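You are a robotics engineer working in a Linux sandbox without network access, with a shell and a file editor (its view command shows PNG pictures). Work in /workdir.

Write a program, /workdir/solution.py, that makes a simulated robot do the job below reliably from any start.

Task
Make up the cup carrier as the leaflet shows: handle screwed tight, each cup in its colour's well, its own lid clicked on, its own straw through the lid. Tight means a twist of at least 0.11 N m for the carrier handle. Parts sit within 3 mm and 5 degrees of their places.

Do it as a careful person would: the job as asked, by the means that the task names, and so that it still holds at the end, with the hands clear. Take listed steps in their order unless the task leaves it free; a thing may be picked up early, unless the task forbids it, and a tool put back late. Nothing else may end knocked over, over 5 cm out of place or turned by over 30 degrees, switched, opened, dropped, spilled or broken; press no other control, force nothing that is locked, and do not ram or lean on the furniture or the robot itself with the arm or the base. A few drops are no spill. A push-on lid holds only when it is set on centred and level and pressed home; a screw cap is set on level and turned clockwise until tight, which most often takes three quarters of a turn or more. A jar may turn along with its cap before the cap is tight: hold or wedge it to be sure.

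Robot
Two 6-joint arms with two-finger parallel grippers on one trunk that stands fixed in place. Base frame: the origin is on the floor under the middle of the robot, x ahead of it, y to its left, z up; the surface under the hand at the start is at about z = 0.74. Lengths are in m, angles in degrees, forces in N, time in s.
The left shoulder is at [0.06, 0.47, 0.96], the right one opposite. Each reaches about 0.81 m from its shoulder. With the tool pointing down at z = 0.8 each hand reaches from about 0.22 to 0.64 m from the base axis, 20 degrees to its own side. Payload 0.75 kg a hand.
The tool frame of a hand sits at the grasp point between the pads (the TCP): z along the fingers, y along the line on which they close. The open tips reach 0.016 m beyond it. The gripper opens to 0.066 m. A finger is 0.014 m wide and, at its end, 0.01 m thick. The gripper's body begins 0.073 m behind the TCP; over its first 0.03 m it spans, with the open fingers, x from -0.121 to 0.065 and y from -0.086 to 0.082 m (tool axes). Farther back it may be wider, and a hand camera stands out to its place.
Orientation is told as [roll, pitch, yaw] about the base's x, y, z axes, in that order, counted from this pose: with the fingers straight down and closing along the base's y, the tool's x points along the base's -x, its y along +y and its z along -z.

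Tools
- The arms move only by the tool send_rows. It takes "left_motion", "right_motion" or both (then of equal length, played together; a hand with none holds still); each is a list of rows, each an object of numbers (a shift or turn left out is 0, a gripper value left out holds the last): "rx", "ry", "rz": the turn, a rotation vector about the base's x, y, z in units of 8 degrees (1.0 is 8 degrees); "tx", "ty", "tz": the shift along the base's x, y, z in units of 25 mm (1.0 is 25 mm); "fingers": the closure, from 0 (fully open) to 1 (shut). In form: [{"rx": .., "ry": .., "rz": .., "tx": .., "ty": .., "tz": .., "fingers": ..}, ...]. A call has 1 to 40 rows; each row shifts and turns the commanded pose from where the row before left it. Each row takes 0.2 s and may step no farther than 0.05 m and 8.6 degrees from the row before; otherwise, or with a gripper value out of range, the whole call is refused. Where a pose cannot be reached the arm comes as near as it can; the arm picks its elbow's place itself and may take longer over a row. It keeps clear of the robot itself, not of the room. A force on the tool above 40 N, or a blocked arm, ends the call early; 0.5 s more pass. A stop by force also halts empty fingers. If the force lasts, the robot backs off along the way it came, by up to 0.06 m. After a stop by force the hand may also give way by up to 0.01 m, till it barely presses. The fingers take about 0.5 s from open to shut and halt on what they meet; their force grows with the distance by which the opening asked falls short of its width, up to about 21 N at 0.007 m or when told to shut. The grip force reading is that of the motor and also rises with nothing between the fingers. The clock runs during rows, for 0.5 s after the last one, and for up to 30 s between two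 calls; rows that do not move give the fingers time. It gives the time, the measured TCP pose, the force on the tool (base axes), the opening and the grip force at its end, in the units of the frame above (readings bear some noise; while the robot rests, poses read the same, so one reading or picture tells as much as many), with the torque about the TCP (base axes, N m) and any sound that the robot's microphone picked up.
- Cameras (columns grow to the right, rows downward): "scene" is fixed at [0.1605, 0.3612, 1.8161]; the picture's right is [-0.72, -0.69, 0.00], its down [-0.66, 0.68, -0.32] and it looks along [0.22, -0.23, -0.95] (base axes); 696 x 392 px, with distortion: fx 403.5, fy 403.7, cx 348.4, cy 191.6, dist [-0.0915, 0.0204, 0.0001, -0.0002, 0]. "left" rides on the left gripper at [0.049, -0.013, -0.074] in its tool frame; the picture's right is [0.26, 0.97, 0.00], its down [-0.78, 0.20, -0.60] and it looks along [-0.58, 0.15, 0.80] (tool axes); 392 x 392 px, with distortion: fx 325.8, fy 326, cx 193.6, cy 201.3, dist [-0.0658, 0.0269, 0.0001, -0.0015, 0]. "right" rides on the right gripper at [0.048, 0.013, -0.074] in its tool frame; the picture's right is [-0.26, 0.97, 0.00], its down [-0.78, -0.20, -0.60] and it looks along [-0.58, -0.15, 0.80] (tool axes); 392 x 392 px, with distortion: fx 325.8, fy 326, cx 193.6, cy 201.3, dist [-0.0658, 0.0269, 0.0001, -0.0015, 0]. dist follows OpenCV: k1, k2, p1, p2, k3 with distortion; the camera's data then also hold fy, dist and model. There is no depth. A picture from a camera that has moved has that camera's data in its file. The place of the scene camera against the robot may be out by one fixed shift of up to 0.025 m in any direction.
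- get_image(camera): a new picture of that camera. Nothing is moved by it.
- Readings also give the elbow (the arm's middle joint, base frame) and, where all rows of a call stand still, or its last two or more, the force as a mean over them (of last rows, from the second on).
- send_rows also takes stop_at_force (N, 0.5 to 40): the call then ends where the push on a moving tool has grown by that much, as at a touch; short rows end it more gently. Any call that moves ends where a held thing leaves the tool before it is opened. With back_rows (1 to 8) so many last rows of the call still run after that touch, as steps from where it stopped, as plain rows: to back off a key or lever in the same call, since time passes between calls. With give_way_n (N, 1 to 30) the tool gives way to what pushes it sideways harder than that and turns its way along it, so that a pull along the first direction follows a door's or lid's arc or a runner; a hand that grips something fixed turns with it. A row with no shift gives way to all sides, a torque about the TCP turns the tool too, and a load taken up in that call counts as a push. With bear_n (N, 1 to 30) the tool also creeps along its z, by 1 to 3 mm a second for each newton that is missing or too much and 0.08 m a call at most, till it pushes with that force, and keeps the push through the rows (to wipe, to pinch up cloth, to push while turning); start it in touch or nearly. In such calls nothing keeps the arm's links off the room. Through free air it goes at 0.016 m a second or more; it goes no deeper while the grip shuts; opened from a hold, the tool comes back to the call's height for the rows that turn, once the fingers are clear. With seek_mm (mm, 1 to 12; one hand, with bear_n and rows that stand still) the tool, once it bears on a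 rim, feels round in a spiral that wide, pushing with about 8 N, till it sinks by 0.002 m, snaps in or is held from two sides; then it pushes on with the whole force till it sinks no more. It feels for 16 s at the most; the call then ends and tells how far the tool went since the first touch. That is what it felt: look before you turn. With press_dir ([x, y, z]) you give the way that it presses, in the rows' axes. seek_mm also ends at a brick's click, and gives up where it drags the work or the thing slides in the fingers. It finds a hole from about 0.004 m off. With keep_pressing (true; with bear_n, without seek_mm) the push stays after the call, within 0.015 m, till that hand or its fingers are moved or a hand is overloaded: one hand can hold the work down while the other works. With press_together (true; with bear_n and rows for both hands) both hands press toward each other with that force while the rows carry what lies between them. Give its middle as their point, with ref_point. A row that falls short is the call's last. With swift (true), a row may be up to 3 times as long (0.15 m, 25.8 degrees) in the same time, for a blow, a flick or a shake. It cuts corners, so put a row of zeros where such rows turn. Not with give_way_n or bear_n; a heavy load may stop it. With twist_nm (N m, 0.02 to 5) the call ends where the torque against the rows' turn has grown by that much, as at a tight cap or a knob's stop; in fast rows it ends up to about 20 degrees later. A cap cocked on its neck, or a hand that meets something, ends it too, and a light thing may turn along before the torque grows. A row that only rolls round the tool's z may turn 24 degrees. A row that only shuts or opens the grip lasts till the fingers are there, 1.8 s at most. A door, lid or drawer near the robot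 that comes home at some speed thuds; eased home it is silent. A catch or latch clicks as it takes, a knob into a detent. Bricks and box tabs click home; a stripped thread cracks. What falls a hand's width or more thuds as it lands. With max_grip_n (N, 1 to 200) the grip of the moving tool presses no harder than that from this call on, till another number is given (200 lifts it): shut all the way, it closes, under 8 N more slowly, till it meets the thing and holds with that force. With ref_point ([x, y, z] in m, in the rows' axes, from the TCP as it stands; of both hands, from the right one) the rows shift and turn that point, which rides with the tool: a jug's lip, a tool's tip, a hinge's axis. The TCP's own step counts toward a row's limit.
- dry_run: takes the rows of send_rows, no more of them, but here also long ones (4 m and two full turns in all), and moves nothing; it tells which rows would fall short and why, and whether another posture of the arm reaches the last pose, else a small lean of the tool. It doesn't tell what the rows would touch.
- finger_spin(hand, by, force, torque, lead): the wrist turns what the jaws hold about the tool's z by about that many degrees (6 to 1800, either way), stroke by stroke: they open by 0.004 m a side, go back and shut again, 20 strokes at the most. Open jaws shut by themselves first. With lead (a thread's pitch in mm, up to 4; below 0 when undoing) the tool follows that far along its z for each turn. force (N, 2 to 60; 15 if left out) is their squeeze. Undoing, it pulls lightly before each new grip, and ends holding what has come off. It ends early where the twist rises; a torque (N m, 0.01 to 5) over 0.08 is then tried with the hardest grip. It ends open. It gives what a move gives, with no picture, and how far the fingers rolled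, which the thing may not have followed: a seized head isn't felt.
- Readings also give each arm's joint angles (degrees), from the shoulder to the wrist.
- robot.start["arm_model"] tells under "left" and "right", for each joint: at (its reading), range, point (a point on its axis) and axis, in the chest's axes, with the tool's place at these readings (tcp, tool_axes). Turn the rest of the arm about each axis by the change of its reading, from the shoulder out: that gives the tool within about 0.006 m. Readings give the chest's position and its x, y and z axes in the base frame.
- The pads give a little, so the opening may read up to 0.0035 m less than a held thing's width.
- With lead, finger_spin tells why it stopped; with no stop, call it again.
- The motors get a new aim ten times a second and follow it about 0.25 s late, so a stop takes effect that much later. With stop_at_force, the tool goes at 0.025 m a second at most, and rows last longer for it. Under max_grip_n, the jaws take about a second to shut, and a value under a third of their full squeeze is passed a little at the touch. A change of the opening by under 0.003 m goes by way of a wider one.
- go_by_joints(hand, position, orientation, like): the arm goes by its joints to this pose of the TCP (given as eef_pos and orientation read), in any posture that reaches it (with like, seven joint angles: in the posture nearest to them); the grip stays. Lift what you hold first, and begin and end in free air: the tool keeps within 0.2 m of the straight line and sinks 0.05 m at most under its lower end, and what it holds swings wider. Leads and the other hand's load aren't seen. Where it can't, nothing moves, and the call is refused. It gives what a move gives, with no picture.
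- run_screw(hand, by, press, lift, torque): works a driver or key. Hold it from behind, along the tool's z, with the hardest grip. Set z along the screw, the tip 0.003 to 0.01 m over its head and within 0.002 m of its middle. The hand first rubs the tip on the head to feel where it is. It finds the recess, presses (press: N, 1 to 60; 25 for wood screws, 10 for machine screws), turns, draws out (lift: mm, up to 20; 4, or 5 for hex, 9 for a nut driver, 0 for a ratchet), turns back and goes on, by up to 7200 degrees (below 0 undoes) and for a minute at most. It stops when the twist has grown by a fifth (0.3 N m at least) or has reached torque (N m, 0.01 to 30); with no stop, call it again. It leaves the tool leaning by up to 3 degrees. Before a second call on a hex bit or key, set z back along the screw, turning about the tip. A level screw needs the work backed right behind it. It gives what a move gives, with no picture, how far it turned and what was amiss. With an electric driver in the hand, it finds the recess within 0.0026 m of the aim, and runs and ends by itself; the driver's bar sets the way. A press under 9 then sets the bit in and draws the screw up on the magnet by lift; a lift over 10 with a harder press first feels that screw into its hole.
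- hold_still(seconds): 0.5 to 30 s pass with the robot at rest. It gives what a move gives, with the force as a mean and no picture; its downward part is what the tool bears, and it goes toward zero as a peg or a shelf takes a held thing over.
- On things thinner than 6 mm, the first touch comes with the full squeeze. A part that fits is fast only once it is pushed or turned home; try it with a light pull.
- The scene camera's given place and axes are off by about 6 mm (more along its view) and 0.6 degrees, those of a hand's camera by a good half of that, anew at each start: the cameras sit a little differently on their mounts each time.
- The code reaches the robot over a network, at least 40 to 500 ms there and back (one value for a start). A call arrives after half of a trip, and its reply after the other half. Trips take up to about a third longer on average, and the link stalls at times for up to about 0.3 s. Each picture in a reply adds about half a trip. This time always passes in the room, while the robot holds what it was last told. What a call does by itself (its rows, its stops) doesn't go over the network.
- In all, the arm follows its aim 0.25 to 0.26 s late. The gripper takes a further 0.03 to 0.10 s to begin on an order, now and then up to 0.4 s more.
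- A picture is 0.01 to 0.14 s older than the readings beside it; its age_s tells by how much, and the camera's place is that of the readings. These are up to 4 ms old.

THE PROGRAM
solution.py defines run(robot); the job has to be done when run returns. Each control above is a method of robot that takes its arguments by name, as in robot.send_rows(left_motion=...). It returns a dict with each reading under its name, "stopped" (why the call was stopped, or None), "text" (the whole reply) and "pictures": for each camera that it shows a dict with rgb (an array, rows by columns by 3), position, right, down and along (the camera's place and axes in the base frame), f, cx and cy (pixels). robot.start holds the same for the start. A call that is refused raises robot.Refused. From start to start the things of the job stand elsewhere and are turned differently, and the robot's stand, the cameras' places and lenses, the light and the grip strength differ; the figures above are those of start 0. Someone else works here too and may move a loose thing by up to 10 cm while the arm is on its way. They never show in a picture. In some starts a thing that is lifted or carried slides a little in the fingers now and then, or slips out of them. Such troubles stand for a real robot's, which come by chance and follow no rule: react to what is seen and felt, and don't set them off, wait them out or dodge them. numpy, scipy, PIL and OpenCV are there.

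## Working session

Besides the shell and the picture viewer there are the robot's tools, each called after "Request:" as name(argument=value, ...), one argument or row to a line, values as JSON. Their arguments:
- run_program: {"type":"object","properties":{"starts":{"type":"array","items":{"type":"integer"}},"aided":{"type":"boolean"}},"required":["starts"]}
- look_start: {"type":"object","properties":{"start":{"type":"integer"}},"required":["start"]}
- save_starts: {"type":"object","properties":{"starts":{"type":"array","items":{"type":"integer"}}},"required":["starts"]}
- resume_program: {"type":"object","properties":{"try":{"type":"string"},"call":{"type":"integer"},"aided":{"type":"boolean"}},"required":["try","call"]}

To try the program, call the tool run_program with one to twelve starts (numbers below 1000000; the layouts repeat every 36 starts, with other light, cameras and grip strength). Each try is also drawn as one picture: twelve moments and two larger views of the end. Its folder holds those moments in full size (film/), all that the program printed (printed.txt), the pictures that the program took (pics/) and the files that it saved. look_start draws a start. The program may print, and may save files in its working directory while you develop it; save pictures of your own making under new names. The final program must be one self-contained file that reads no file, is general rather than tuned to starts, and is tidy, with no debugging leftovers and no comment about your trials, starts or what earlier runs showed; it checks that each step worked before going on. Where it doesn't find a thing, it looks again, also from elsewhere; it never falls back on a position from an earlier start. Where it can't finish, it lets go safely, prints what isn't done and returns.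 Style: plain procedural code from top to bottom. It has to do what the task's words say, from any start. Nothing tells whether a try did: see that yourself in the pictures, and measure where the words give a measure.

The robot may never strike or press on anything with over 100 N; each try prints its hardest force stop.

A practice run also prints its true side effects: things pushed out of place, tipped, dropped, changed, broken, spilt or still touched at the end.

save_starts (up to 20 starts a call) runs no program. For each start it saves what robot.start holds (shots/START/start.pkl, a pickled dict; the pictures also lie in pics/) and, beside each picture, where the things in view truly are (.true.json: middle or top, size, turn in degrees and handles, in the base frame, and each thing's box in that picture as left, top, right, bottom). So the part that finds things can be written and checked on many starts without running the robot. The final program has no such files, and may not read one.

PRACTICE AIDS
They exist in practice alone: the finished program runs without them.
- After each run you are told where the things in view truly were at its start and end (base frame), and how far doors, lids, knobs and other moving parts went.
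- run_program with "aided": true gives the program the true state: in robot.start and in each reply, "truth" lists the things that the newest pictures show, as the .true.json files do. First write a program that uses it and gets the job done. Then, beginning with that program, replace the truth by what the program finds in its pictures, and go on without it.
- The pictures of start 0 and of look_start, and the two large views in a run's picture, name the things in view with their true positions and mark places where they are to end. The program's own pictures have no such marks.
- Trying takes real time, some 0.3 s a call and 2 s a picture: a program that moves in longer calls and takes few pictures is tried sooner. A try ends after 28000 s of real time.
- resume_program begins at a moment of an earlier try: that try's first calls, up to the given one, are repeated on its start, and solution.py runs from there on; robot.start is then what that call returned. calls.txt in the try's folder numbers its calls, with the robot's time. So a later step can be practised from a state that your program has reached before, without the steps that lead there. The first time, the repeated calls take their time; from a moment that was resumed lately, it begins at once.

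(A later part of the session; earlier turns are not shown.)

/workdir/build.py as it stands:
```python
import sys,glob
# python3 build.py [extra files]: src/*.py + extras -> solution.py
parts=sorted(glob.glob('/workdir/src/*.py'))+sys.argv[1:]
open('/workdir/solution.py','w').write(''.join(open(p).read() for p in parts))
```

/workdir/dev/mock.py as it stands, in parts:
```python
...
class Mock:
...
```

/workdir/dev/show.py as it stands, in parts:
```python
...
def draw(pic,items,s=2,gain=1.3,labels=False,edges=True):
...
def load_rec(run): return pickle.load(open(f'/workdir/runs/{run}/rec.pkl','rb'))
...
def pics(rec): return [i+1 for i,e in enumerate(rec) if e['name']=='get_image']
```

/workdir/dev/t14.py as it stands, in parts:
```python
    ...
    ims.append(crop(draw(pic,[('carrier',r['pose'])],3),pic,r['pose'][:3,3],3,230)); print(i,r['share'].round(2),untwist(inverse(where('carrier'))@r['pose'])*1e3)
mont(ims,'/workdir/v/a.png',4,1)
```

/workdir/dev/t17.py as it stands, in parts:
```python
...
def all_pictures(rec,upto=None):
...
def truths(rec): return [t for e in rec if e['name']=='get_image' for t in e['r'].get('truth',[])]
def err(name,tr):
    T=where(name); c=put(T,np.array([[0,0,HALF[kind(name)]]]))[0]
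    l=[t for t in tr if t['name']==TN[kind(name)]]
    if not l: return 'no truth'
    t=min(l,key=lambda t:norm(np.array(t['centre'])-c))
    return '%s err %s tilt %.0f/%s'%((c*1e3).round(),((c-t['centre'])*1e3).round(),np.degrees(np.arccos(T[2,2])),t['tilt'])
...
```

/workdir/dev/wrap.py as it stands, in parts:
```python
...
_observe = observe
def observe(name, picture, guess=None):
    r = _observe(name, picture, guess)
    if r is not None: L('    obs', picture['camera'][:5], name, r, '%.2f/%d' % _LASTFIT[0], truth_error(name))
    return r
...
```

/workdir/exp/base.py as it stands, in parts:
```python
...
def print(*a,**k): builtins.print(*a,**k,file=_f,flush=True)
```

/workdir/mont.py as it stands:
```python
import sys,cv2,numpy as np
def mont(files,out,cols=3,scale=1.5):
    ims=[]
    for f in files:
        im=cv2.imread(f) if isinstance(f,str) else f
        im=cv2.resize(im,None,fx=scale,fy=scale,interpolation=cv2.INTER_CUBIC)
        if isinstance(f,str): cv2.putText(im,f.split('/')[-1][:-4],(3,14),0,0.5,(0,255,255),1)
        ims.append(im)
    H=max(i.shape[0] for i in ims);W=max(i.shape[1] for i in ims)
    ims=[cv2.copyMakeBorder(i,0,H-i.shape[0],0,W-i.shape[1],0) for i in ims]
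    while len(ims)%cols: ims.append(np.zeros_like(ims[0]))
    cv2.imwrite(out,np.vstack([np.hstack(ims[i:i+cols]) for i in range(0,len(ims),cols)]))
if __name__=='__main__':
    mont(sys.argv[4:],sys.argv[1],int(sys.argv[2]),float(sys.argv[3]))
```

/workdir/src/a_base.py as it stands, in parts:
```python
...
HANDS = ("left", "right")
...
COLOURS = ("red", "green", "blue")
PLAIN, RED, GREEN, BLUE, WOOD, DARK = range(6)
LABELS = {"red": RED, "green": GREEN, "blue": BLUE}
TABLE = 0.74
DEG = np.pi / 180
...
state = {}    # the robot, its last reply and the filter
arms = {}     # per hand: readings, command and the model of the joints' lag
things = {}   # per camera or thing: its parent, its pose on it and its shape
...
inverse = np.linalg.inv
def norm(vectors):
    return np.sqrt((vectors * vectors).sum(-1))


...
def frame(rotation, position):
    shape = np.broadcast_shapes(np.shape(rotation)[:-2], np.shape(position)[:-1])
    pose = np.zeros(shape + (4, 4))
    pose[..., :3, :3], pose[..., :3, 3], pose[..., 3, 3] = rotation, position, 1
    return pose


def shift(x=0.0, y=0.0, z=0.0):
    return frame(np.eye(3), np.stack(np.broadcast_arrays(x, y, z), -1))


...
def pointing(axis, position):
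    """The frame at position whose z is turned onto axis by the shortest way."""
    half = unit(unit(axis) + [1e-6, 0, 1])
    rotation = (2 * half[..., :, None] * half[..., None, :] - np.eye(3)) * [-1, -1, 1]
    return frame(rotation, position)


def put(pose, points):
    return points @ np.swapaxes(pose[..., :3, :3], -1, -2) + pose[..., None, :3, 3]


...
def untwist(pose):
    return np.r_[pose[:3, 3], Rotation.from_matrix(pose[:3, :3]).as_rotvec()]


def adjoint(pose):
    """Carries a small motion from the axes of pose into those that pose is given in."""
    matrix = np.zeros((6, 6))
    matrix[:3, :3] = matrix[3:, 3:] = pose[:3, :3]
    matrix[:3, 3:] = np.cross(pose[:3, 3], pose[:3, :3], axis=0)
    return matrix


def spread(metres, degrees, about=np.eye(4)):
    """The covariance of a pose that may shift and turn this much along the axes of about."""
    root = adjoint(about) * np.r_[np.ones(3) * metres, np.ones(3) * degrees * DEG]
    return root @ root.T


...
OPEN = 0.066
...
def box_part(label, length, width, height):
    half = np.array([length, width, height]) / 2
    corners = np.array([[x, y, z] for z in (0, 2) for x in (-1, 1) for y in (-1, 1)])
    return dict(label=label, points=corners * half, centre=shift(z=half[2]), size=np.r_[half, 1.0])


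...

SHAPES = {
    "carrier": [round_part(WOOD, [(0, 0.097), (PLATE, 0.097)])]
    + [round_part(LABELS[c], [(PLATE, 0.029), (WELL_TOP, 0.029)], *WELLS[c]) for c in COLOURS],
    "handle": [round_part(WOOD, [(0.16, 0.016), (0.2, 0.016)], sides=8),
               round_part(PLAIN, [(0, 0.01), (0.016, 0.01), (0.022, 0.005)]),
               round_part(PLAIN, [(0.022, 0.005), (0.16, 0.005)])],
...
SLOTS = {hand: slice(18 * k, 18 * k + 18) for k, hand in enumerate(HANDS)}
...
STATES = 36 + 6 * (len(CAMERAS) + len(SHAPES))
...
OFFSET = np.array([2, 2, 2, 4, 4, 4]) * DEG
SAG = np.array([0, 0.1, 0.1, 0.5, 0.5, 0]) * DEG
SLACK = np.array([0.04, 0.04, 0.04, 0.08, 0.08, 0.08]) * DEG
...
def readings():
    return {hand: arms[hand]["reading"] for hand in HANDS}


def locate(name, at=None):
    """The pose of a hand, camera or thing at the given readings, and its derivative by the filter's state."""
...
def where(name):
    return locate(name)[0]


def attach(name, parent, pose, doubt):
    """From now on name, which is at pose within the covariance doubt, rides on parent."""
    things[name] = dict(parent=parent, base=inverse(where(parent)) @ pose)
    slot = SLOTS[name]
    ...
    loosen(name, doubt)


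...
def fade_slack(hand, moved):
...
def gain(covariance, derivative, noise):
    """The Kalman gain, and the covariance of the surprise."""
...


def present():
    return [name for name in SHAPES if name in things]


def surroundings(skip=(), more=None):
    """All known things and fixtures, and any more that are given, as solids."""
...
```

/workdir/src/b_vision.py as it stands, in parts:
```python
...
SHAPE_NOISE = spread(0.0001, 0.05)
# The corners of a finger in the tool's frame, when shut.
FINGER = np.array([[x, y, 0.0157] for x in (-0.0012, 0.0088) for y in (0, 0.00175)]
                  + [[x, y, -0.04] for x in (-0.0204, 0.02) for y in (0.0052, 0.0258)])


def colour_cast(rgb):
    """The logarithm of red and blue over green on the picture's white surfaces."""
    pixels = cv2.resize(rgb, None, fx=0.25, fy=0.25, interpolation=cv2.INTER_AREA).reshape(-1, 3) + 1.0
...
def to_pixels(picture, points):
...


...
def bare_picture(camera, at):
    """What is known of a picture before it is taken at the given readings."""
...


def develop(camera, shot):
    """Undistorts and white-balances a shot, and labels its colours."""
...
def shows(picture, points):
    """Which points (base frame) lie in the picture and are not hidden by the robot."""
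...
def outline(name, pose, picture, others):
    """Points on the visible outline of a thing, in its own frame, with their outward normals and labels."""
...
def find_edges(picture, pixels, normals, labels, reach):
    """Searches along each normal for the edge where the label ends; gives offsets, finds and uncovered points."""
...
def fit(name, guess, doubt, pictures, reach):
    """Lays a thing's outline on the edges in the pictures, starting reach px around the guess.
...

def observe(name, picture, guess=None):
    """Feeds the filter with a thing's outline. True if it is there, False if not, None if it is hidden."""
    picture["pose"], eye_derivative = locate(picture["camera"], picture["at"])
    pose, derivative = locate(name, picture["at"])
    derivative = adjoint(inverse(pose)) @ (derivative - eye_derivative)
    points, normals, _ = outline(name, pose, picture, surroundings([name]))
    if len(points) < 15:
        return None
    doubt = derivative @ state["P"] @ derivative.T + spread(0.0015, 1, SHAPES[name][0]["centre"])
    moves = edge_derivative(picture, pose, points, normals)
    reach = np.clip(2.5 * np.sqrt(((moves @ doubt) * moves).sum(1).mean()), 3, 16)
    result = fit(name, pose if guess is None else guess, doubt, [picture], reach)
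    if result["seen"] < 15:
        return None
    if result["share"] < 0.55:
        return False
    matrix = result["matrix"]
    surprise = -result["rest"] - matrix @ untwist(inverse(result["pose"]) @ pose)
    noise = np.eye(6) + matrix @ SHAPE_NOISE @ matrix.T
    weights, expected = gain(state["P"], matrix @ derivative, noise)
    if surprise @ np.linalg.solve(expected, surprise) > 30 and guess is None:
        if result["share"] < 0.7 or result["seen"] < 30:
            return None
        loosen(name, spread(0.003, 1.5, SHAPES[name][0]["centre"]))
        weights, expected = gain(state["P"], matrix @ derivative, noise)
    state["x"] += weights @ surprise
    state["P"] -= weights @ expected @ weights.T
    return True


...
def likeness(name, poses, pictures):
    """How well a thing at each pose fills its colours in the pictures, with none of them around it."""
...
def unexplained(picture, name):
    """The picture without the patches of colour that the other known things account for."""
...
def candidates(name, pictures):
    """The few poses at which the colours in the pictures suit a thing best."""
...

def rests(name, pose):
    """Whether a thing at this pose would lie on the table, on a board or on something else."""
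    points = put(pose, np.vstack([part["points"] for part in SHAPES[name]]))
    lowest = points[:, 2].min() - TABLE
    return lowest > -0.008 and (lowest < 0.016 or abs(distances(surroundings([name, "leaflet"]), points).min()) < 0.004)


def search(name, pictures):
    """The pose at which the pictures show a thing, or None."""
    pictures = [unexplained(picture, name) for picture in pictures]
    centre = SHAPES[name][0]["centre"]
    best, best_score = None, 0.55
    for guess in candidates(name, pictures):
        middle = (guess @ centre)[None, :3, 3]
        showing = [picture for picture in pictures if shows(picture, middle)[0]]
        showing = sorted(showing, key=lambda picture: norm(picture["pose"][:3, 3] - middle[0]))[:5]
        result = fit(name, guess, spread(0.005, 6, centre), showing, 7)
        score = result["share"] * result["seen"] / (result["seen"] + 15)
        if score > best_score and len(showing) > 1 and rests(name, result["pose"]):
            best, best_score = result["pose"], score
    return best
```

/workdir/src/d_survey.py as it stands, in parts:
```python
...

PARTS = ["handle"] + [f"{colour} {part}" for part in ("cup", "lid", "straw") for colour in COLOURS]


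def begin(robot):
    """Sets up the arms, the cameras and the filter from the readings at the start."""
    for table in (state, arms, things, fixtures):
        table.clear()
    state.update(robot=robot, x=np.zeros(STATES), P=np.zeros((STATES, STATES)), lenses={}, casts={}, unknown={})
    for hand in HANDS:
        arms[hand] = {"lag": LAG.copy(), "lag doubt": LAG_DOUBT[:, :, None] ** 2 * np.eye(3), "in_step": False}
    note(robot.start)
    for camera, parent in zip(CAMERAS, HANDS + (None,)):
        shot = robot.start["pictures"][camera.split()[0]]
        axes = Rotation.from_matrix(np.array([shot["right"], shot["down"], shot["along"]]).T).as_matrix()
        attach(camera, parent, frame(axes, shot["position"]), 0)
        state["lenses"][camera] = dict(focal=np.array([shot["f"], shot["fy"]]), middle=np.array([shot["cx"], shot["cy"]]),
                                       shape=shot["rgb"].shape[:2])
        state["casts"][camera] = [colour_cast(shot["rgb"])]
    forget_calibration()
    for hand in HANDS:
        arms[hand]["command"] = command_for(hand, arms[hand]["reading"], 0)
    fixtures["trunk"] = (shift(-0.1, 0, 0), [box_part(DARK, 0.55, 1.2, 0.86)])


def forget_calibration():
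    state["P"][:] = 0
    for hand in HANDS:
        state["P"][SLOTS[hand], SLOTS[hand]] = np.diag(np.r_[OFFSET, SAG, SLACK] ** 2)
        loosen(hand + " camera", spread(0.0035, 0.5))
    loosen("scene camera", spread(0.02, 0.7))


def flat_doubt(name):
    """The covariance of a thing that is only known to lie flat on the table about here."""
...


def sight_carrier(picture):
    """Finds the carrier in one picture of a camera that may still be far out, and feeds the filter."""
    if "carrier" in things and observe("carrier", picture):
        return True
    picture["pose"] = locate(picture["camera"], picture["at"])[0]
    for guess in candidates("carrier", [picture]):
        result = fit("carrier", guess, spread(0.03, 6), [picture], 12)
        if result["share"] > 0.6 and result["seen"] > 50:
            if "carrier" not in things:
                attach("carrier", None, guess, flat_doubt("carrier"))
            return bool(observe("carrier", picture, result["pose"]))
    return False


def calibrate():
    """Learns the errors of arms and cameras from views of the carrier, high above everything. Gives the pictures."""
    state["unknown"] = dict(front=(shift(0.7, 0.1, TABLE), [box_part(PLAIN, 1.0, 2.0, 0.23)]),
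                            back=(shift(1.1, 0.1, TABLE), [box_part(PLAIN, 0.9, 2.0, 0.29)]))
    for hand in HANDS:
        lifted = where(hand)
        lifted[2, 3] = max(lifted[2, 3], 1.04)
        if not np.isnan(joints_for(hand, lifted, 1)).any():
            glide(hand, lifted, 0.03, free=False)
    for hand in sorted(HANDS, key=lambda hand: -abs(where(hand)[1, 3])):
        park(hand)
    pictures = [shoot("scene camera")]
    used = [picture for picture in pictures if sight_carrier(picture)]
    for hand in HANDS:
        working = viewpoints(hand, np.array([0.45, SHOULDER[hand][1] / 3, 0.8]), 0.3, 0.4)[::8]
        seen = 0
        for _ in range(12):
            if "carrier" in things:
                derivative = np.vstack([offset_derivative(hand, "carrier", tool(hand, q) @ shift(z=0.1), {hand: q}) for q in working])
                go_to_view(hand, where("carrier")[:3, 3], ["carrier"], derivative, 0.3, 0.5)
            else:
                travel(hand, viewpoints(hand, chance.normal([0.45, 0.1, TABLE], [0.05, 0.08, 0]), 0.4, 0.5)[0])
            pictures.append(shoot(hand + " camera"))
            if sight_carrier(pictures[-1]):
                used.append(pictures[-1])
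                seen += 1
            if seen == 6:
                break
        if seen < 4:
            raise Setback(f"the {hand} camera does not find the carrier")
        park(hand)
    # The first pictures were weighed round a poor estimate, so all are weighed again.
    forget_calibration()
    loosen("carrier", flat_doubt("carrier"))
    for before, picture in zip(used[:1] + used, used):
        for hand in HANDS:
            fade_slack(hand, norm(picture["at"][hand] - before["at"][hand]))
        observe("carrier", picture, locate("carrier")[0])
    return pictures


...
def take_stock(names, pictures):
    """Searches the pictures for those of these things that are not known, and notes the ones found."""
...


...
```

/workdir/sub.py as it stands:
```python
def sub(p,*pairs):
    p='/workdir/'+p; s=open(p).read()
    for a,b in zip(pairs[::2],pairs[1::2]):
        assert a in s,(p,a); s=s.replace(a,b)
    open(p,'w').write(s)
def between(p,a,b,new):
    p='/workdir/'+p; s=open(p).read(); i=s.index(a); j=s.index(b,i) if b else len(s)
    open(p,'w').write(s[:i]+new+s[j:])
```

```bash
cd /workdir/dev && cat > t18.py <<'EOF'
from t17 import *
rec=load_rec(sys.argv[1]); P=all_pictures(rec); tr=truths(rec)
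print(where('carrier')[:3].round(4), err('carrier',tr))
for h in HANDS: print(h,(state['x'][SLOTS[h]].reshape(3,6)/DEG).round(2).tolist(),(state['x'][SLOTS[h+' camera']]*1e3).round(1), np.sqrt(np.diag(state['P'])[SLOTS[h+' camera']]).round(4)*1e3)
for name in sys.argv[2:]:
    pictures=[unexplained(p,name) for p in P]; centre=SHAPES[name][0]['centre']
    for guess in candidates(name,pictures)[:4]:
        middle=(guess@centre)[None,:3,3]
        showing=[p for p in pictures if shows(p,middle)[0]]
        showing=sorted(showing,key=lambda p:norm(p['pose'][:3,3]-middle[0]))[:5]
        r=fit(name,guess,spread(.005,6,centre),showing,7)
        each=[fit(name,r['pose'],spread(.003,1,centre),[p],5) for p in showing]
        print(name,(middle[0]*1e3).round(),guess[:3,2].round(2),'like %.2f'%likeness(name,guess[None],pictures)[0],'share %.2f/%d'%(r['share'],r['seen']),rests(name,r['pose']),' '.join('%s%.2f/%d'%(p['camera'][0],e['share'],e['seen']) for p,e in zip(showing,each)))
EOF
python3 t18.py 010_start0 handle "red cup" "green cup" "blue straw" tray; python3 t18.py 010_start18  "blue cup" "red lid" "green lid" tray
```

```text
[[-0.1825  0.9832 -0.0032  0.3878]
 [-0.9832 -0.1825  0.0029  0.139 ]
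 [ 0.0023  0.0037  1.      0.7418]] [388. 139. 765.] err [7. 5. 2.] tilt 0/0
left [[-0.09, 1.09, -0.72, 1.42, 0.01, -0.05], [0.0, -0.08, -0.02, -0.44, -0.61, 0.0], [0.0, -0.0, -0.0, -0.0, -0.0, -0.0]] [-0.7 -2.4 -5.1 -0.2  2.5  2.2] [0.6 0.5 0.6 1.3 5.2 6.9]
right [[0.33, -1.32, 0.05, -1.19, -0.95, -0.35], [0.0, 0.14, 0.06, 0.24, -0.1, 0.0], [-0.0, 0.0, 0.0, 0.0, -0.0, 0.0]] [ 2.7 -3.8 -8.  -4.2 -3.4 -3.5] [0.7 0.6 1.  1.6 5.4 6.9]
handle [ 604. -183.  922.] [-0.03  0.1   0.99] like 0.74 share 0.53/116 True r0.44/65 s0.66/25 s0.74/25
handle [667.   8. 820.] [-0.9  -0.28  0.34] like 0.53 share 0.12/160 True r0.18/43 r0.03/17 r0.28/43 l0.11/29 r0.21/28
handle [667.   8. 820.] [ 0.9   0.28 -0.34] like 0.51 share 0.16/176 False r0.17/48 r0.07/20 r0.23/43 l0.23/34 r0.24/34
handle [706. 330. 907.] [-0.39 -0.26  0.88] like 0.50 share 0.29/125 True l0.34/44 l0.27/37 s0.20/21 s0.28/21
red cup [415. 569. 803.] [-0.01 -0.    1.  ] like 0.52 share 0.48/280 True l0.87/69 l0.78/83 l0.28/46 r0.66/29 r0.27/52
red cup [415. 569. 803.] [ 0.01  0.   -1.  ] like 0.44 share 0.21/323 True l0.31/84 l0.26/92 l0.28/46 r0.23/44 r0.21/62
red cup [449. 749. 798.] [-0.75  0.26 -0.6 ] like 0.40 share 0.28/193 True l0.03/33 r0.15/48 s0.46/57 s0.46/57
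red cup [449. 749. 798.] [ 0.75 -0.26  0.6 ] like 0.35 share 0.27/176 True l0.00/36 r0.11/36 s0.42/50 s0.42/50
green cup [408. 415. 808.] [ 0.05 -0.09  0.99] like 0.56 share 0.58/318 True l0.59/81 l0.68/74 l0.73/74 l0.68/73 r0.62/16
green cup [408. 415. 808.] [-0.05  0.09 -0.99] like 0.51 share 0.20/352 True l0.17/94 l0.26/78 l0.40/82 l0.30/79 r0.64/22
blue straw [441. -61. 836.] [-0.    0.01  1.  ] like 0.68 share 0.43/159 True r1.00/25 r0.91/33 r0.97/40 r0.76/29 r0.80/25
blue straw [633. 865. 823.] [-0.41 -0.35  0.84] like 0.54 share 0.62/16 True s0.50/10 s0.60/10
blue straw [642. 889. 824.] [-0.3  -0.37  0.88] like 0.55 share 0.55/22 True s0.60/10 s0.60/10
blue straw [665. 893. 807.] [-0.44 -0.29  0.85] like 0.53 share 0.60/20 False s0.50/10 s0.60/10
tray [492. 714. 755.] [0. 0. 1.] like 0.57 share 0.57/295 True l0.92/60 l0.72/86 r0.28/36 r0.62/63 s0.86/51
tray [520. 717. 755.] [0. 0. 1.] like 0.53 share 0.39/345 True l0.43/97 l0.55/91 r0.17/35 r0.61/56 s0.63/59
[[-0.1523  0.9883  0.0045  0.4415]
 [-0.9881 -0.1521 -0.0233  0.1955]
 [-0.0223 -0.008   0.9997  0.743 ]] [442. 195. 766.] err [-0.  2.  3.] tilt 1/0
left [[1.07, 0.32, -0.88, -1.27, 1.4, -0.31], [0.0, 0.0, 0.12, -0.56, -0.12, 0.0], [0.0, -0.0, -0.0, -0.0, -0.0, -0.0]] [ 1.2 -0.2  1.3 -9.  -2.  -3.5] [0.6 0.5 0.6 1.3 5.3 6.9]
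right [[0.15, -0.26, -0.21, 0.59, -0.9, 0.72], [0.0, 0.02, 0.08, -0.16, -0.28, 0.0], [-0.0, 0.0, 0.0, 0.0, 0.0, 0.0]] [ -1.1  -3.6   1.5  -0.2 -10.5  -8.6] [0.7 0.5 1.  1.9 5.3 7. ]
blue cup [500. 560. 806.] [0.12 0.18 0.98] like 0.58 share 0.50/365 True l0.65/91 l0.61/77 l0.61/56 l0.66/85 r0.65/57
blue cup [500. 560. 806.] [-0.12 -0.18 -0.98] like 0.52 share 0.27/400 True l0.30/97 l0.27/85 l0.32/68 l0.47/90 r0.48/64
red lid [291. 372. 757.] [ 0.02 -0.1   0.99] like 0.84 share 0.49/187 True l0.93/54 l0.76/21 l0.50/32 r0.58/48 r0.57/30
red lid [397. 601. 769.] [-0.55 -0.82  0.15] like 0.57 share 0.36/184 True l0.17/46 l0.29/28 r0.50/38 r0.51/35 r0.47/34
red lid [397. 601. 769.] [ 0.55  0.82 -0.15] like 0.54 share 0.34/171 True l0.11/46 l0.24/25 r0.50/34 r0.48/31 r0.44/32
red lid [398. 626. 755.] [-0.25 -0.14  0.96] like 0.51 share 0.24/176 True l0.12/52 r0.29/35 r0.29/31 r0.29/31 r0.31/29
green lid [579. -97. 756.] [0.01 0.04 1.  ] like 0.78 share 0.55/183 True r0.98/49 r0.94/36 r0.97/37 r0.88/40 r1.00/22
green lid [621. 457. 757.] [-0.18 -0.25  0.95] like 0.59 share 0.30/174 True l0.31/49 l0.42/43 l0.29/41 l0.69/13 r0.43/28
tray [508. 772. 755.] [0. 0. 1.] like 0.56 share 0.52/223 False l0.61/69 r0.48/52 r0.52/65 r0.39/38
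tray [424. 765. 755.] [0. 0. 1.] like 0.49 share 0.46/150 False r0.55/60 r0.50/50 r0.45/42
tray [432. 798. 755.] [0. 0. 1.] like 0.48 share 0.58/146 False r0.44/55 r0.62/50 r0.73/41
tray [495. 796. 755.] [0. 0. 1.] like 0.46 share 0.48/233 True l0.87/68 r0.49/59 r0.51/65 r0.45/40
```

```bash
cd /workdir/dev && cat > t19.py <<'EOF'
from show import *
from mock import Mock
ims=[]
for s in (0,3,7,12):
    m=Mock(s); begin(m)
    for hand in HANDS:
        pic=develop(hand+' camera',m.start['pictures'][hand])
        into=inverse(pic['pose'])@where(hand)
        im=(255*(pic['rgb'].clip(0,255)/255)**.55).astype(np.uint8)[:,:,::-1]; k=4
        im=cv2.resize(im,None,fx=k,fy=k,interpolation=cv2.INTER_CUBIC)
        for side in (1,-1):
            c=put(into,(FINGER+[0,.033,0])*[1,side,1]); uv=(to_pixels(pic,c)+.5)*k-.5
            cv2.polylines(im,[cv2.convexHull(uv.round().astype(np.int32))],True,(0,255,255),1)
            u=uv[:4].mean(0).astype(int); b=cv2.copyMakeBorder(im,200,200,200,200,0)
            ims.append(b[u[1]+200-70:u[1]+200+250,u[0]+200-160:u[0]+200+160])
mont(ims,'/workdir/v/a.png',4,1)
EOF
python3 t19.py
```

```text
(no output)
```

View /workdir/v/a.png

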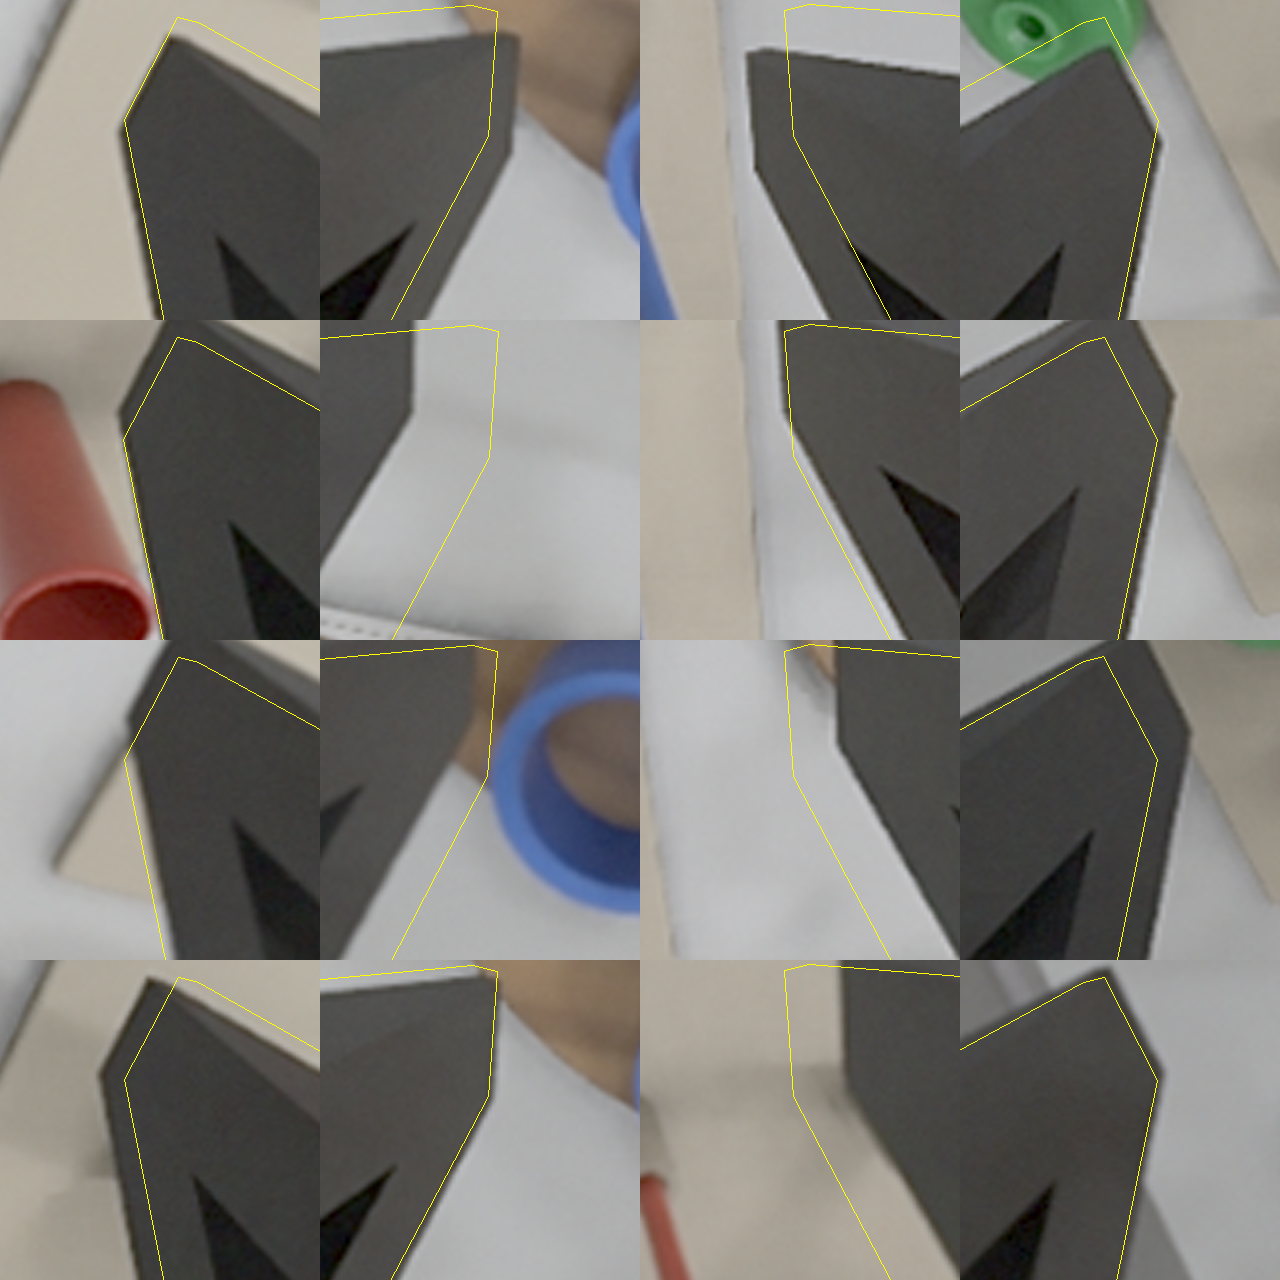

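```bash
cd /workdir && cat > /tmp/e2.py <<'EOF'
import sys; sys.path.insert(0,'/workdir')
from sub import *
sub('src/b_vision.py','''# The corners of a finger in the tool's frame, when shut.
FINGER = np.array([[x, y, 0.0157] for x in (-0.0012, 0.0088) for y in (0, 0.00175)]
                  + [[x, y, -0.04] for x in (-0.0204, 0.02) for y in (0.0052, 0.0258)])
''','')
sub('src/a_base.py','PLAIN, RED, GREEN, BLUE, WOOD, DARK = range(6)','PLAIN, RED, GREEN, BLUE, WOOD, DARK, RUBBER = range(7)',
'''SHAPES = {
''','''# The corners of a finger in the tool's frame, when shut.
FINGER = np.array([[x, y, 0.0157] for x in (-0.0012, 0.0088) for y in (0, 0.00175)]
                  + [[x, y, -0.04] for x in (-0.0204, 0.02) for y in (0.0052, 0.0258)])

SHAPES = {
    "open fingers": [dict(box_part(RUBBER, 0.001, 0.001, 0.001), points=(FINGER + [0, OPEN / 2, 0]) * [1, side, 1]) for side in (1, -1)],
''')
sub('src/d_survey.py','def calibrate():','''def sight_fingers(hand, pictures):
    """Learns how a camera sits on its hand from the open fingers, which stay put in all its pictures."""
    rgb = np.percentile([picture["rgb"] for picture in pictures], 70, axis=0).astype(np.float32)
    grey = rgb.mean(2).clip(0, 255).astype(np.uint8)
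    dark = grey < cv2.threshold(grey, 0, 1, cv2.THRESH_OTSU)[0]
    picture = bare_picture(hand + " camera", readings())
    picture.update(rgb=rgb, labels=np.where(dark, RUBBER, PLAIN).astype(np.uint8), robot=np.full(grey.shape, np.inf))
    attach("open fingers", hand, where(hand), spread(0.0003, 0.2))
    result = fit("open fingers", where(hand), spread(0.004, 0.5), [picture], 32)
    observe("open fingers", picture, result["pose"])
    del things["open fingers"]
    return picture, result


def calibrate():''')
EOF
python3 /tmp/e2.py && python3 build.py && cd dev && cat > t20.py <<'EOF'
from show import *
from mock import Mock
M={h:[] for h in HANDS}; data=[]
for s in range(40):
    m=Mock(s); begin(m)
    for hand in HANDS:
        pic=develop(hand+' camera',m.start['pictures'][hand])
        p,r=sight_fingers(hand,[pic])
        d=untwist(inverse(where(hand))@r['pose'])
        if r['share']>.75:
            M[hand].append(d); p['pose']=inverse(where(hand))@bare_picture(hand+' camera',readings())['pose'] if 0 else p['pose']
            attach('open fingers',hand,where(hand),0)
            r=fit('open fingers',where(hand),spread(.004,.5),[p],5); things.pop('open fingers')
            P,n,l=outline('open fingers',r['pose'],p,surroundings()); uv=to_pixels(p,put(inverse(p['pose'])@r['pose'],P)); off,f,b=find_edges(p,uv,n,l,3)
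            data.append((hand,P[f],n[f],off[f]))
        else: print(s,hand,'%.2f/%d'%(r['share'],r['seen']),end='; ')
print()
for h in HANDS: a=np.array(M[h]); print(h,len(a),'mean',(a.mean(0)*1e3).round(2),'sd',(a.std(0)*1e3).round(2))
acc={}
for hand,P,n,off in data:
    P=P*([1,1,1] if hand=='left' else [1,-1,1])
    for p,o in zip(P,off):
        key=(int(np.sign(p[1])),'tip' if p[2]>.01569 else ('x+' if p[0]>0.005 else 'x-'),int(p[2]*1e3//10)*10)
        acc.setdefault(key,[]).append(o)
for k in sorted(acc): print(k,len(acc[k]),'%.2f %.2f'%(np.median(acc[k]),np.std(acc[k])))
EOF
python3 t20.py
```

```text
0 right 0.69/257; 1 left 0.47/200; 1 right 0.53/230; 2 left 0.67/220; 2 right 0.57/251; 4 left 0.58/225; 4 right 0.43/184; 5 left 0.49/248; 5 right 0.74/202; 6 left 0.36/263; 6 right 0.74/207; 7 left 0.70/223; 7 right 0.56/236; 8 left 0.54/171; 8 right 0.39/246; 9 left 0.44/218; 10 left 0.61/231; 10 right 0.62/208; 11 left 0.61/212; 12 right 0.65/193; 13 left 0.73/217; 13 right 0.36/257; 14 left 0.61/226; 15 left 0.21/262; 15 right 0.60/213; 16 left 0.26/264; 17 left 0.57/229; 17 right 0.56/222; 18 right 0.60/183; 19 left 0.53/234; 19 right 0.65/259; 20 right 0.52/245; 21 left 0.36/270; 21 right 0.73/166; 22 left 0.23/192; 22 right 0.61/217; 23 left 0.61/212; 23 right 0.49/172; 24 left 0.54/246; 25 left 0.61/179; 25 right 0.60/213; 26 right 0.56/232; 27 left 0.68/240; 27 right 0.56/228; 28 left 0.70/244; 28 right 0.54/228; 30 left 0.54/191; 31 left 0.63/204; 31 right 0.31/249; 32 left 0.51/250; 32 right 0.71/263; 33 right 0.69/224; 34 left 0.59/210; 34 right 0.63/231; 35 left 0.67/205; 35 right 0.35/233; 36 right 0.63/243; 37 left 0.64/253; 
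left 11 mean [-0.36 -0.83 -0.05  0.07  0.47  1.31] sd [3.87 2.31 4.88 2.44 3.36 3.12]
right 11 mean [ 0.04  0.44 -0.58  1.51  1.   -1.8 ] sd [2.22 2.46 3.41 2.47 3.39 2.77]
(-1, 'tip', 10) 98 -0.09 0.42
(-1, 'x+', -20) 2 0.07 0.14
(-1, 'x+', -10) 157 0.01 0.46
(-1, 'x+', 0) 213 -0.01 0.49
(-1, 'x+', 10) 106 -0.05 0.44
(-1, 'x-', -40) 25 -0.01 0.47
(-1, 'x-', -30) 89 0.05 0.76
(-1, 'x-', -20) 138 0.03 0.56
(-1, 'x-', -10) 143 0.01 0.50
(-1, 'x-', 0) 122 -0.02 0.45
(-1, 'x-', 10) 67 0.01 0.42
(1, 'tip', 10) 168 0.03 0.46
(1, 'x+', -20) 34 0.05 0.48
(1, 'x+', -10) 210 0.12 0.47
(1, 'x+', 0) 269 -0.04 0.60
(1, 'x+', 10) 151 -0.14 0.40
(1, 'x-', -40) 191 0.05 0.38
(1, 'x-', -30) 185 0.02 0.36
(1, 'x-', -20) 175 0.00 0.45
(1, 'x-', -10) 204 -0.04 0.41
(1, 'x-', 0) 213 -0.02 0.58
(1, 'x-', 10) 111 -0.04 0.50
```

```bash
cd /workdir/dev && cat > t21.py <<'EOF'
from show import *
from mock import Mock
ims=[]
for s,hand in ((1,'left'),(4,'right'),(6,'left'),(15,'left'),(22,'left'),(31,'right')):
    m=Mock(s); begin(m)
    pic=develop(hand+' camera',m.start['pictures'][hand])
    p,r=sight_fingers(hand,[pic]); p['pose']=pic['pose']
    ims+=[draw(p,[('open fingers',r['pose'])],1),draw(p,[],1,labels=False)]
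    ims[-1][p['labels']==RUBBER]=(0,0,160)
mont(ims,'/workdir/v/a.png',4,1)
EOF
python3 t21.py
```

```text
(no output)
```

View /workdir/v/a.png

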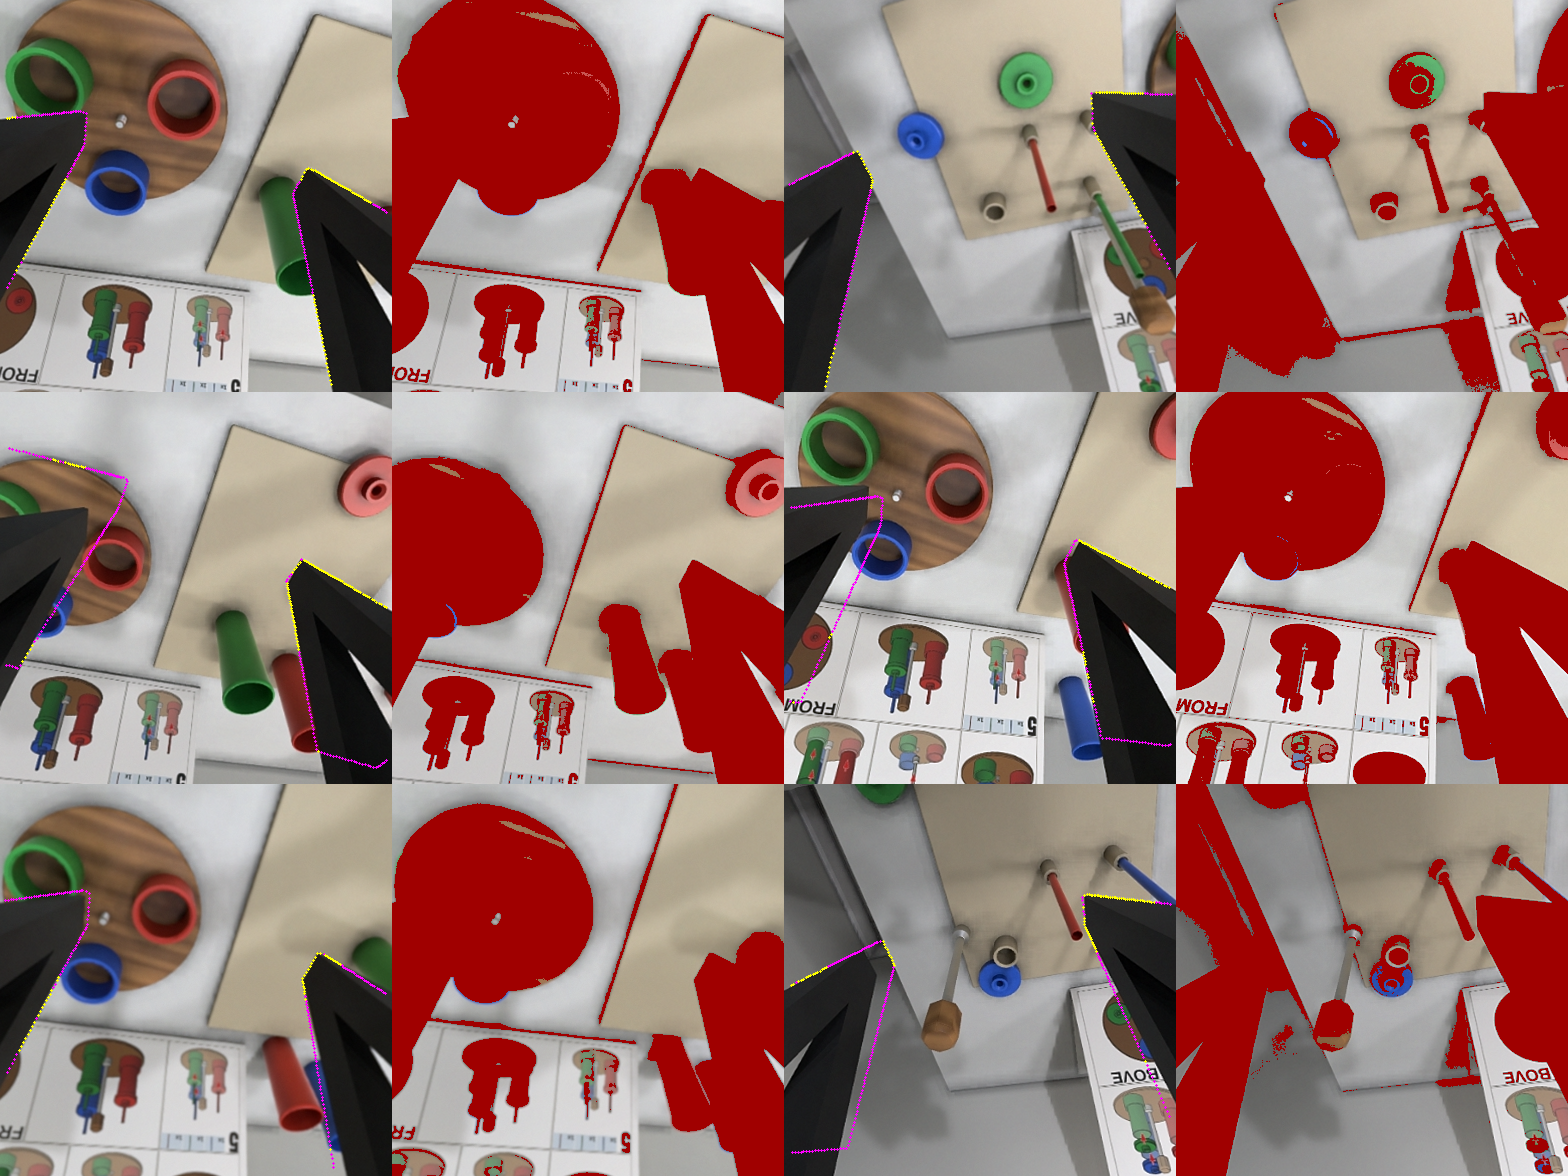

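```bash
cd /workdir && cat > /tmp/e3.py <<'EOF'
import sys; sys.path.insert(0,'/workdir')
from sub import *
sub('src/a_base.py','def present():','''def feed(derivative, surprise, noise):
    """Updates the filter with a measurement."""
    weights, expected = gain(state["P"], derivative, noise)
    state["x"] += weights @ surprise
    state["P"] -= weights @ expected @ weights.T


def align(name, pose, metres, degrees):
    """Tells the filter that a thing is at pose, within these doubts along the thing's axes."""
    now, derivative = locate(name)
    feed(adjoint(inverse(now)) @ derivative, untwist(inverse(now) @ pose), spread(metres, degrees))


def present():''')
sub('src/b_vision.py','''    weights, expected = gain(state["P"], matrix @ derivative, noise)
    if surprise @ np.linalg.solve(expected, surprise) > 30 and guess is None:''','''    if guess is None and surprise @ np.linalg.solve(gain(state["P"], matrix @ derivative, noise)[1], surprise) > 30:''',
'''        weights, expected = gain(state["P"], matrix @ derivative, noise)
    state["x"] += weights @ surprise
    state["P"] -= weights @ expected @ weights.T
''','''    feed(matrix @ derivative, surprise, noise)
''')
between('src/b_vision.py','        result = fit(name, guess, spread(0.005, 6, centre), showing, 7)','        if score > best_score','''        pose = fit(name, guess, spread(0.005, 6, centre), showing, 7)["pose"]
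        results = [fit(name, pose, spread(0.003, 1, centre), [picture], 5) for picture in showing]
        score = sum(result["share"] * result["seen"] for result in results) / (sum(result["seen"] for result in results) + 15)
''')
sub('src/b_vision.py','''rests(name, result["pose"]):
            best, best_score = result["pose"], score''','''rests(name, pose):
            best, best_score = pose, score''')
between('src/d_survey.py','def forget_calibration():','def sight_carrier','''def upright(name, z):
    """The pose that a thing would have if it stood straight with its foot at the height z."""
    pose = where(name)
    return shift(*pose[:2, 3], z) @ inverse(pointing(pose[:3, 2], np.zeros(3))) @ frame(pose[:3, :3], np.zeros(3))


def level_carrier():
    align("carrier", upright("carrier", TABLE), [1, 1, 0.0003], [0.1, 0.1, 1000])


''')
sub('src/d_survey.py','''    forget_calibration()
    for hand in HANDS:
        arms[hand]["command"]''','''    state["P"][:len(PRIOR), :len(PRIOR)] = np.diag(PRIOR ** 2)
    for hand in HANDS:
        arms[hand]["command"]''',
'''                attach("carrier", None, guess, flat_doubt("carrier"))''','''                attach("carrier", None, guess, spread([0.03, 0.03, 0.0003], [0.1, 0.1, 10]))''',
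'''for colour in COLOURS]
''','''for colour in COLOURS]
# How far out the arms, the hand cameras and the scene camera may be.
PRIOR = np.r_[np.tile(np.r_[OFFSET, SAG, SLACK], 2), np.repeat([0.0035, 0.4 * DEG, 0.0035, 0.4 * DEG, 0.02, 0.7 * DEG], 3)]
''',
'''np.percentile([picture["rgb"] for picture in pictures], 70, axis=0).astype(np.float32)''','''np.max([picture["rgb"] for picture in pictures if picture["camera"] == hand + " camera"], 0)''',
'''    return picture, result

''','''

def reweigh(pictures):
    """Weighs all pictures afresh, as the first ones were weighed round a poor estimate."""
    fixed = np.r_[0:12, 18:30, 36:len(PRIOR)]
    doubts = PRIOR.copy()
    doubts[fixed] *= 2
    state["P"] = np.diag(np.r_[doubts, np.tile(np.repeat([0.01, 5 * DEG], 3), len(SHAPES))] ** 2)
    for hand in HANDS:
        sight_fingers(hand, pictures)
    for before, picture in zip(pictures[:1] + pictures, pictures):
        for hand in HANDS:
            fade_slack(hand, norm(picture["at"][hand] - before["at"][hand]))
        for name in present():
            observe(name, picture, where(name), 8)
    feed(np.eye(STATES)[fixed], -state["x"][fixed], np.diag(PRIOR[fixed] ** 2))
    level_carrier()

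''')
between('src/d_survey.py','    # The first pictures were weighed','    return pictures','    reweigh(pictures)\n')
sub('src/d_survey.py','''    used = [picture for picture in pictures if sight_carrier(picture)]
''','''    sight_carrier(pictures[0])
''','''            if sight_carrier(pictures[-1]):
                used.append(pictures[-1])
                seen += 1
''','''            seen += sight_carrier(pictures[-1])
''')
sub('src/b_vision.py','def observe(name, picture, guess=None):','def observe(name, picture, guess=None, widest=16):','3, 16)','3, widest)')
sub('dev/wrap.py','def observe(name, picture, guess=None):','def observe(name, picture, *a):','_observe(name, picture, guess)','_observe(name, picture, *a)')
EOF
python3 /tmp/e3.py && python3 build.py && cd dev && cat > t22.py <<'EOF'
from t17 import *
def show(tr):
    print('  carrier',err('carrier',tr))
    for h in HANDS: print('  ',h,(state['x'][SLOTS[h]].reshape(3,6)/DEG).round(2)[:2].tolist(),(state['x'][SLOTS[h+' camera']]*1e3).round(1))
for run in sys.argv[1:]:
    rec=load_rec(run)
    idx=pics(rec)
    for i in idx:
        s=rec[i-1]['snap']['state']
        if len(s['x'])<STATES:
            keep=np.r_[0:54,60:STATES]; x=np.zeros(STATES); x[keep]=s['x']; P=np.zeros((STATES,STATES)); P[np.ix_(keep,keep)]=s['P']; s['x'],s['P']=x,P
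    P=all_pictures(rec); tr=truths(rec); print(run); show(tr)
    t=time.time(); reweigh(P[:13]); print(time.time()-t); show(tr)
    reweigh(P[:13]); show(tr)
    take_stock(['tray']+PARTS,P); print(time.time()-t)
    for n in ['tray']+PARTS: print('    ',n,err(n,tr) if n in things else None)
    reweigh(P); print(time.time()-t); show(tr)
    for n in ['tray']+PARTS: print('    ',n,err(n,tr) if n in things else None)
    pickle.dump((P,tr,dict(state={k:v for k,v in state.items()},arms=arms,things=things,fixtures=fixtures)),open('/tmp/%s.pkl'%run,'wb'))
EOF
python3 t22.py 010_start0 010_start18
```

```text
010_start0
  carrier [388. 139. 765.] err [7. 5. 2.] tilt 0/0
   left [[-0.09, 1.09, -0.72, 1.42, 0.01, -0.05], [0.0, -0.08, -0.02, -0.44, -0.61, 0.0]] [-0.7 -2.4 -5.1 -0.2  2.5  2.2]
   right [[0.33, -1.32, 0.05, -1.19, -0.95, -0.35], [0.0, 0.14, 0.06, 0.24, -0.1, 0.0]] [ 2.7 -3.8 -8.  -4.2 -3.4 -3.5]Traceback (most recent call last):
  File "/workdir/dev/t22.py", line 13, in <module>
    t=time.time(); reweigh(P[:13]); print(time.time()-t); show(tr)
                   ~~~~~~~^^^^^^^^
  File "/workdir/solution.py", line 1115, in reweigh
    feed(np.eye(STATES)[fixed], -state["x"][fixed], np.diag(PRIOR[fixed] ** 2))
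    ~~~~^^^^^^^^^^^^^^^^^^^^^^^^^^^^^^^^^^^^^^^^^^^^^^^^^^^^^^^^^^^^^^^^^^^^^^^
  File "/workdir/solution.py", line 320, in feed
    weights, expected = gain(state["P"], derivative, noise)
                        ~~~~^^^^^^^^^^^^^^^^^^^^^^^^^^^^^^^
  File "/workdir/solution.py", line 315, in gain
    return np.linalg.solve(expected, derivative @ covariance).T, expected
           ~~~~~~~~~~~~~~~^^^^^^^^^^^^^^^^^^^^^^^^^^^^^^^^^^^
    r = gufunc(a, b, signature=signature)
    raise LinAlgError("Singular matrix")
numpy.linalg.LinAlgError: Singular matrix
```

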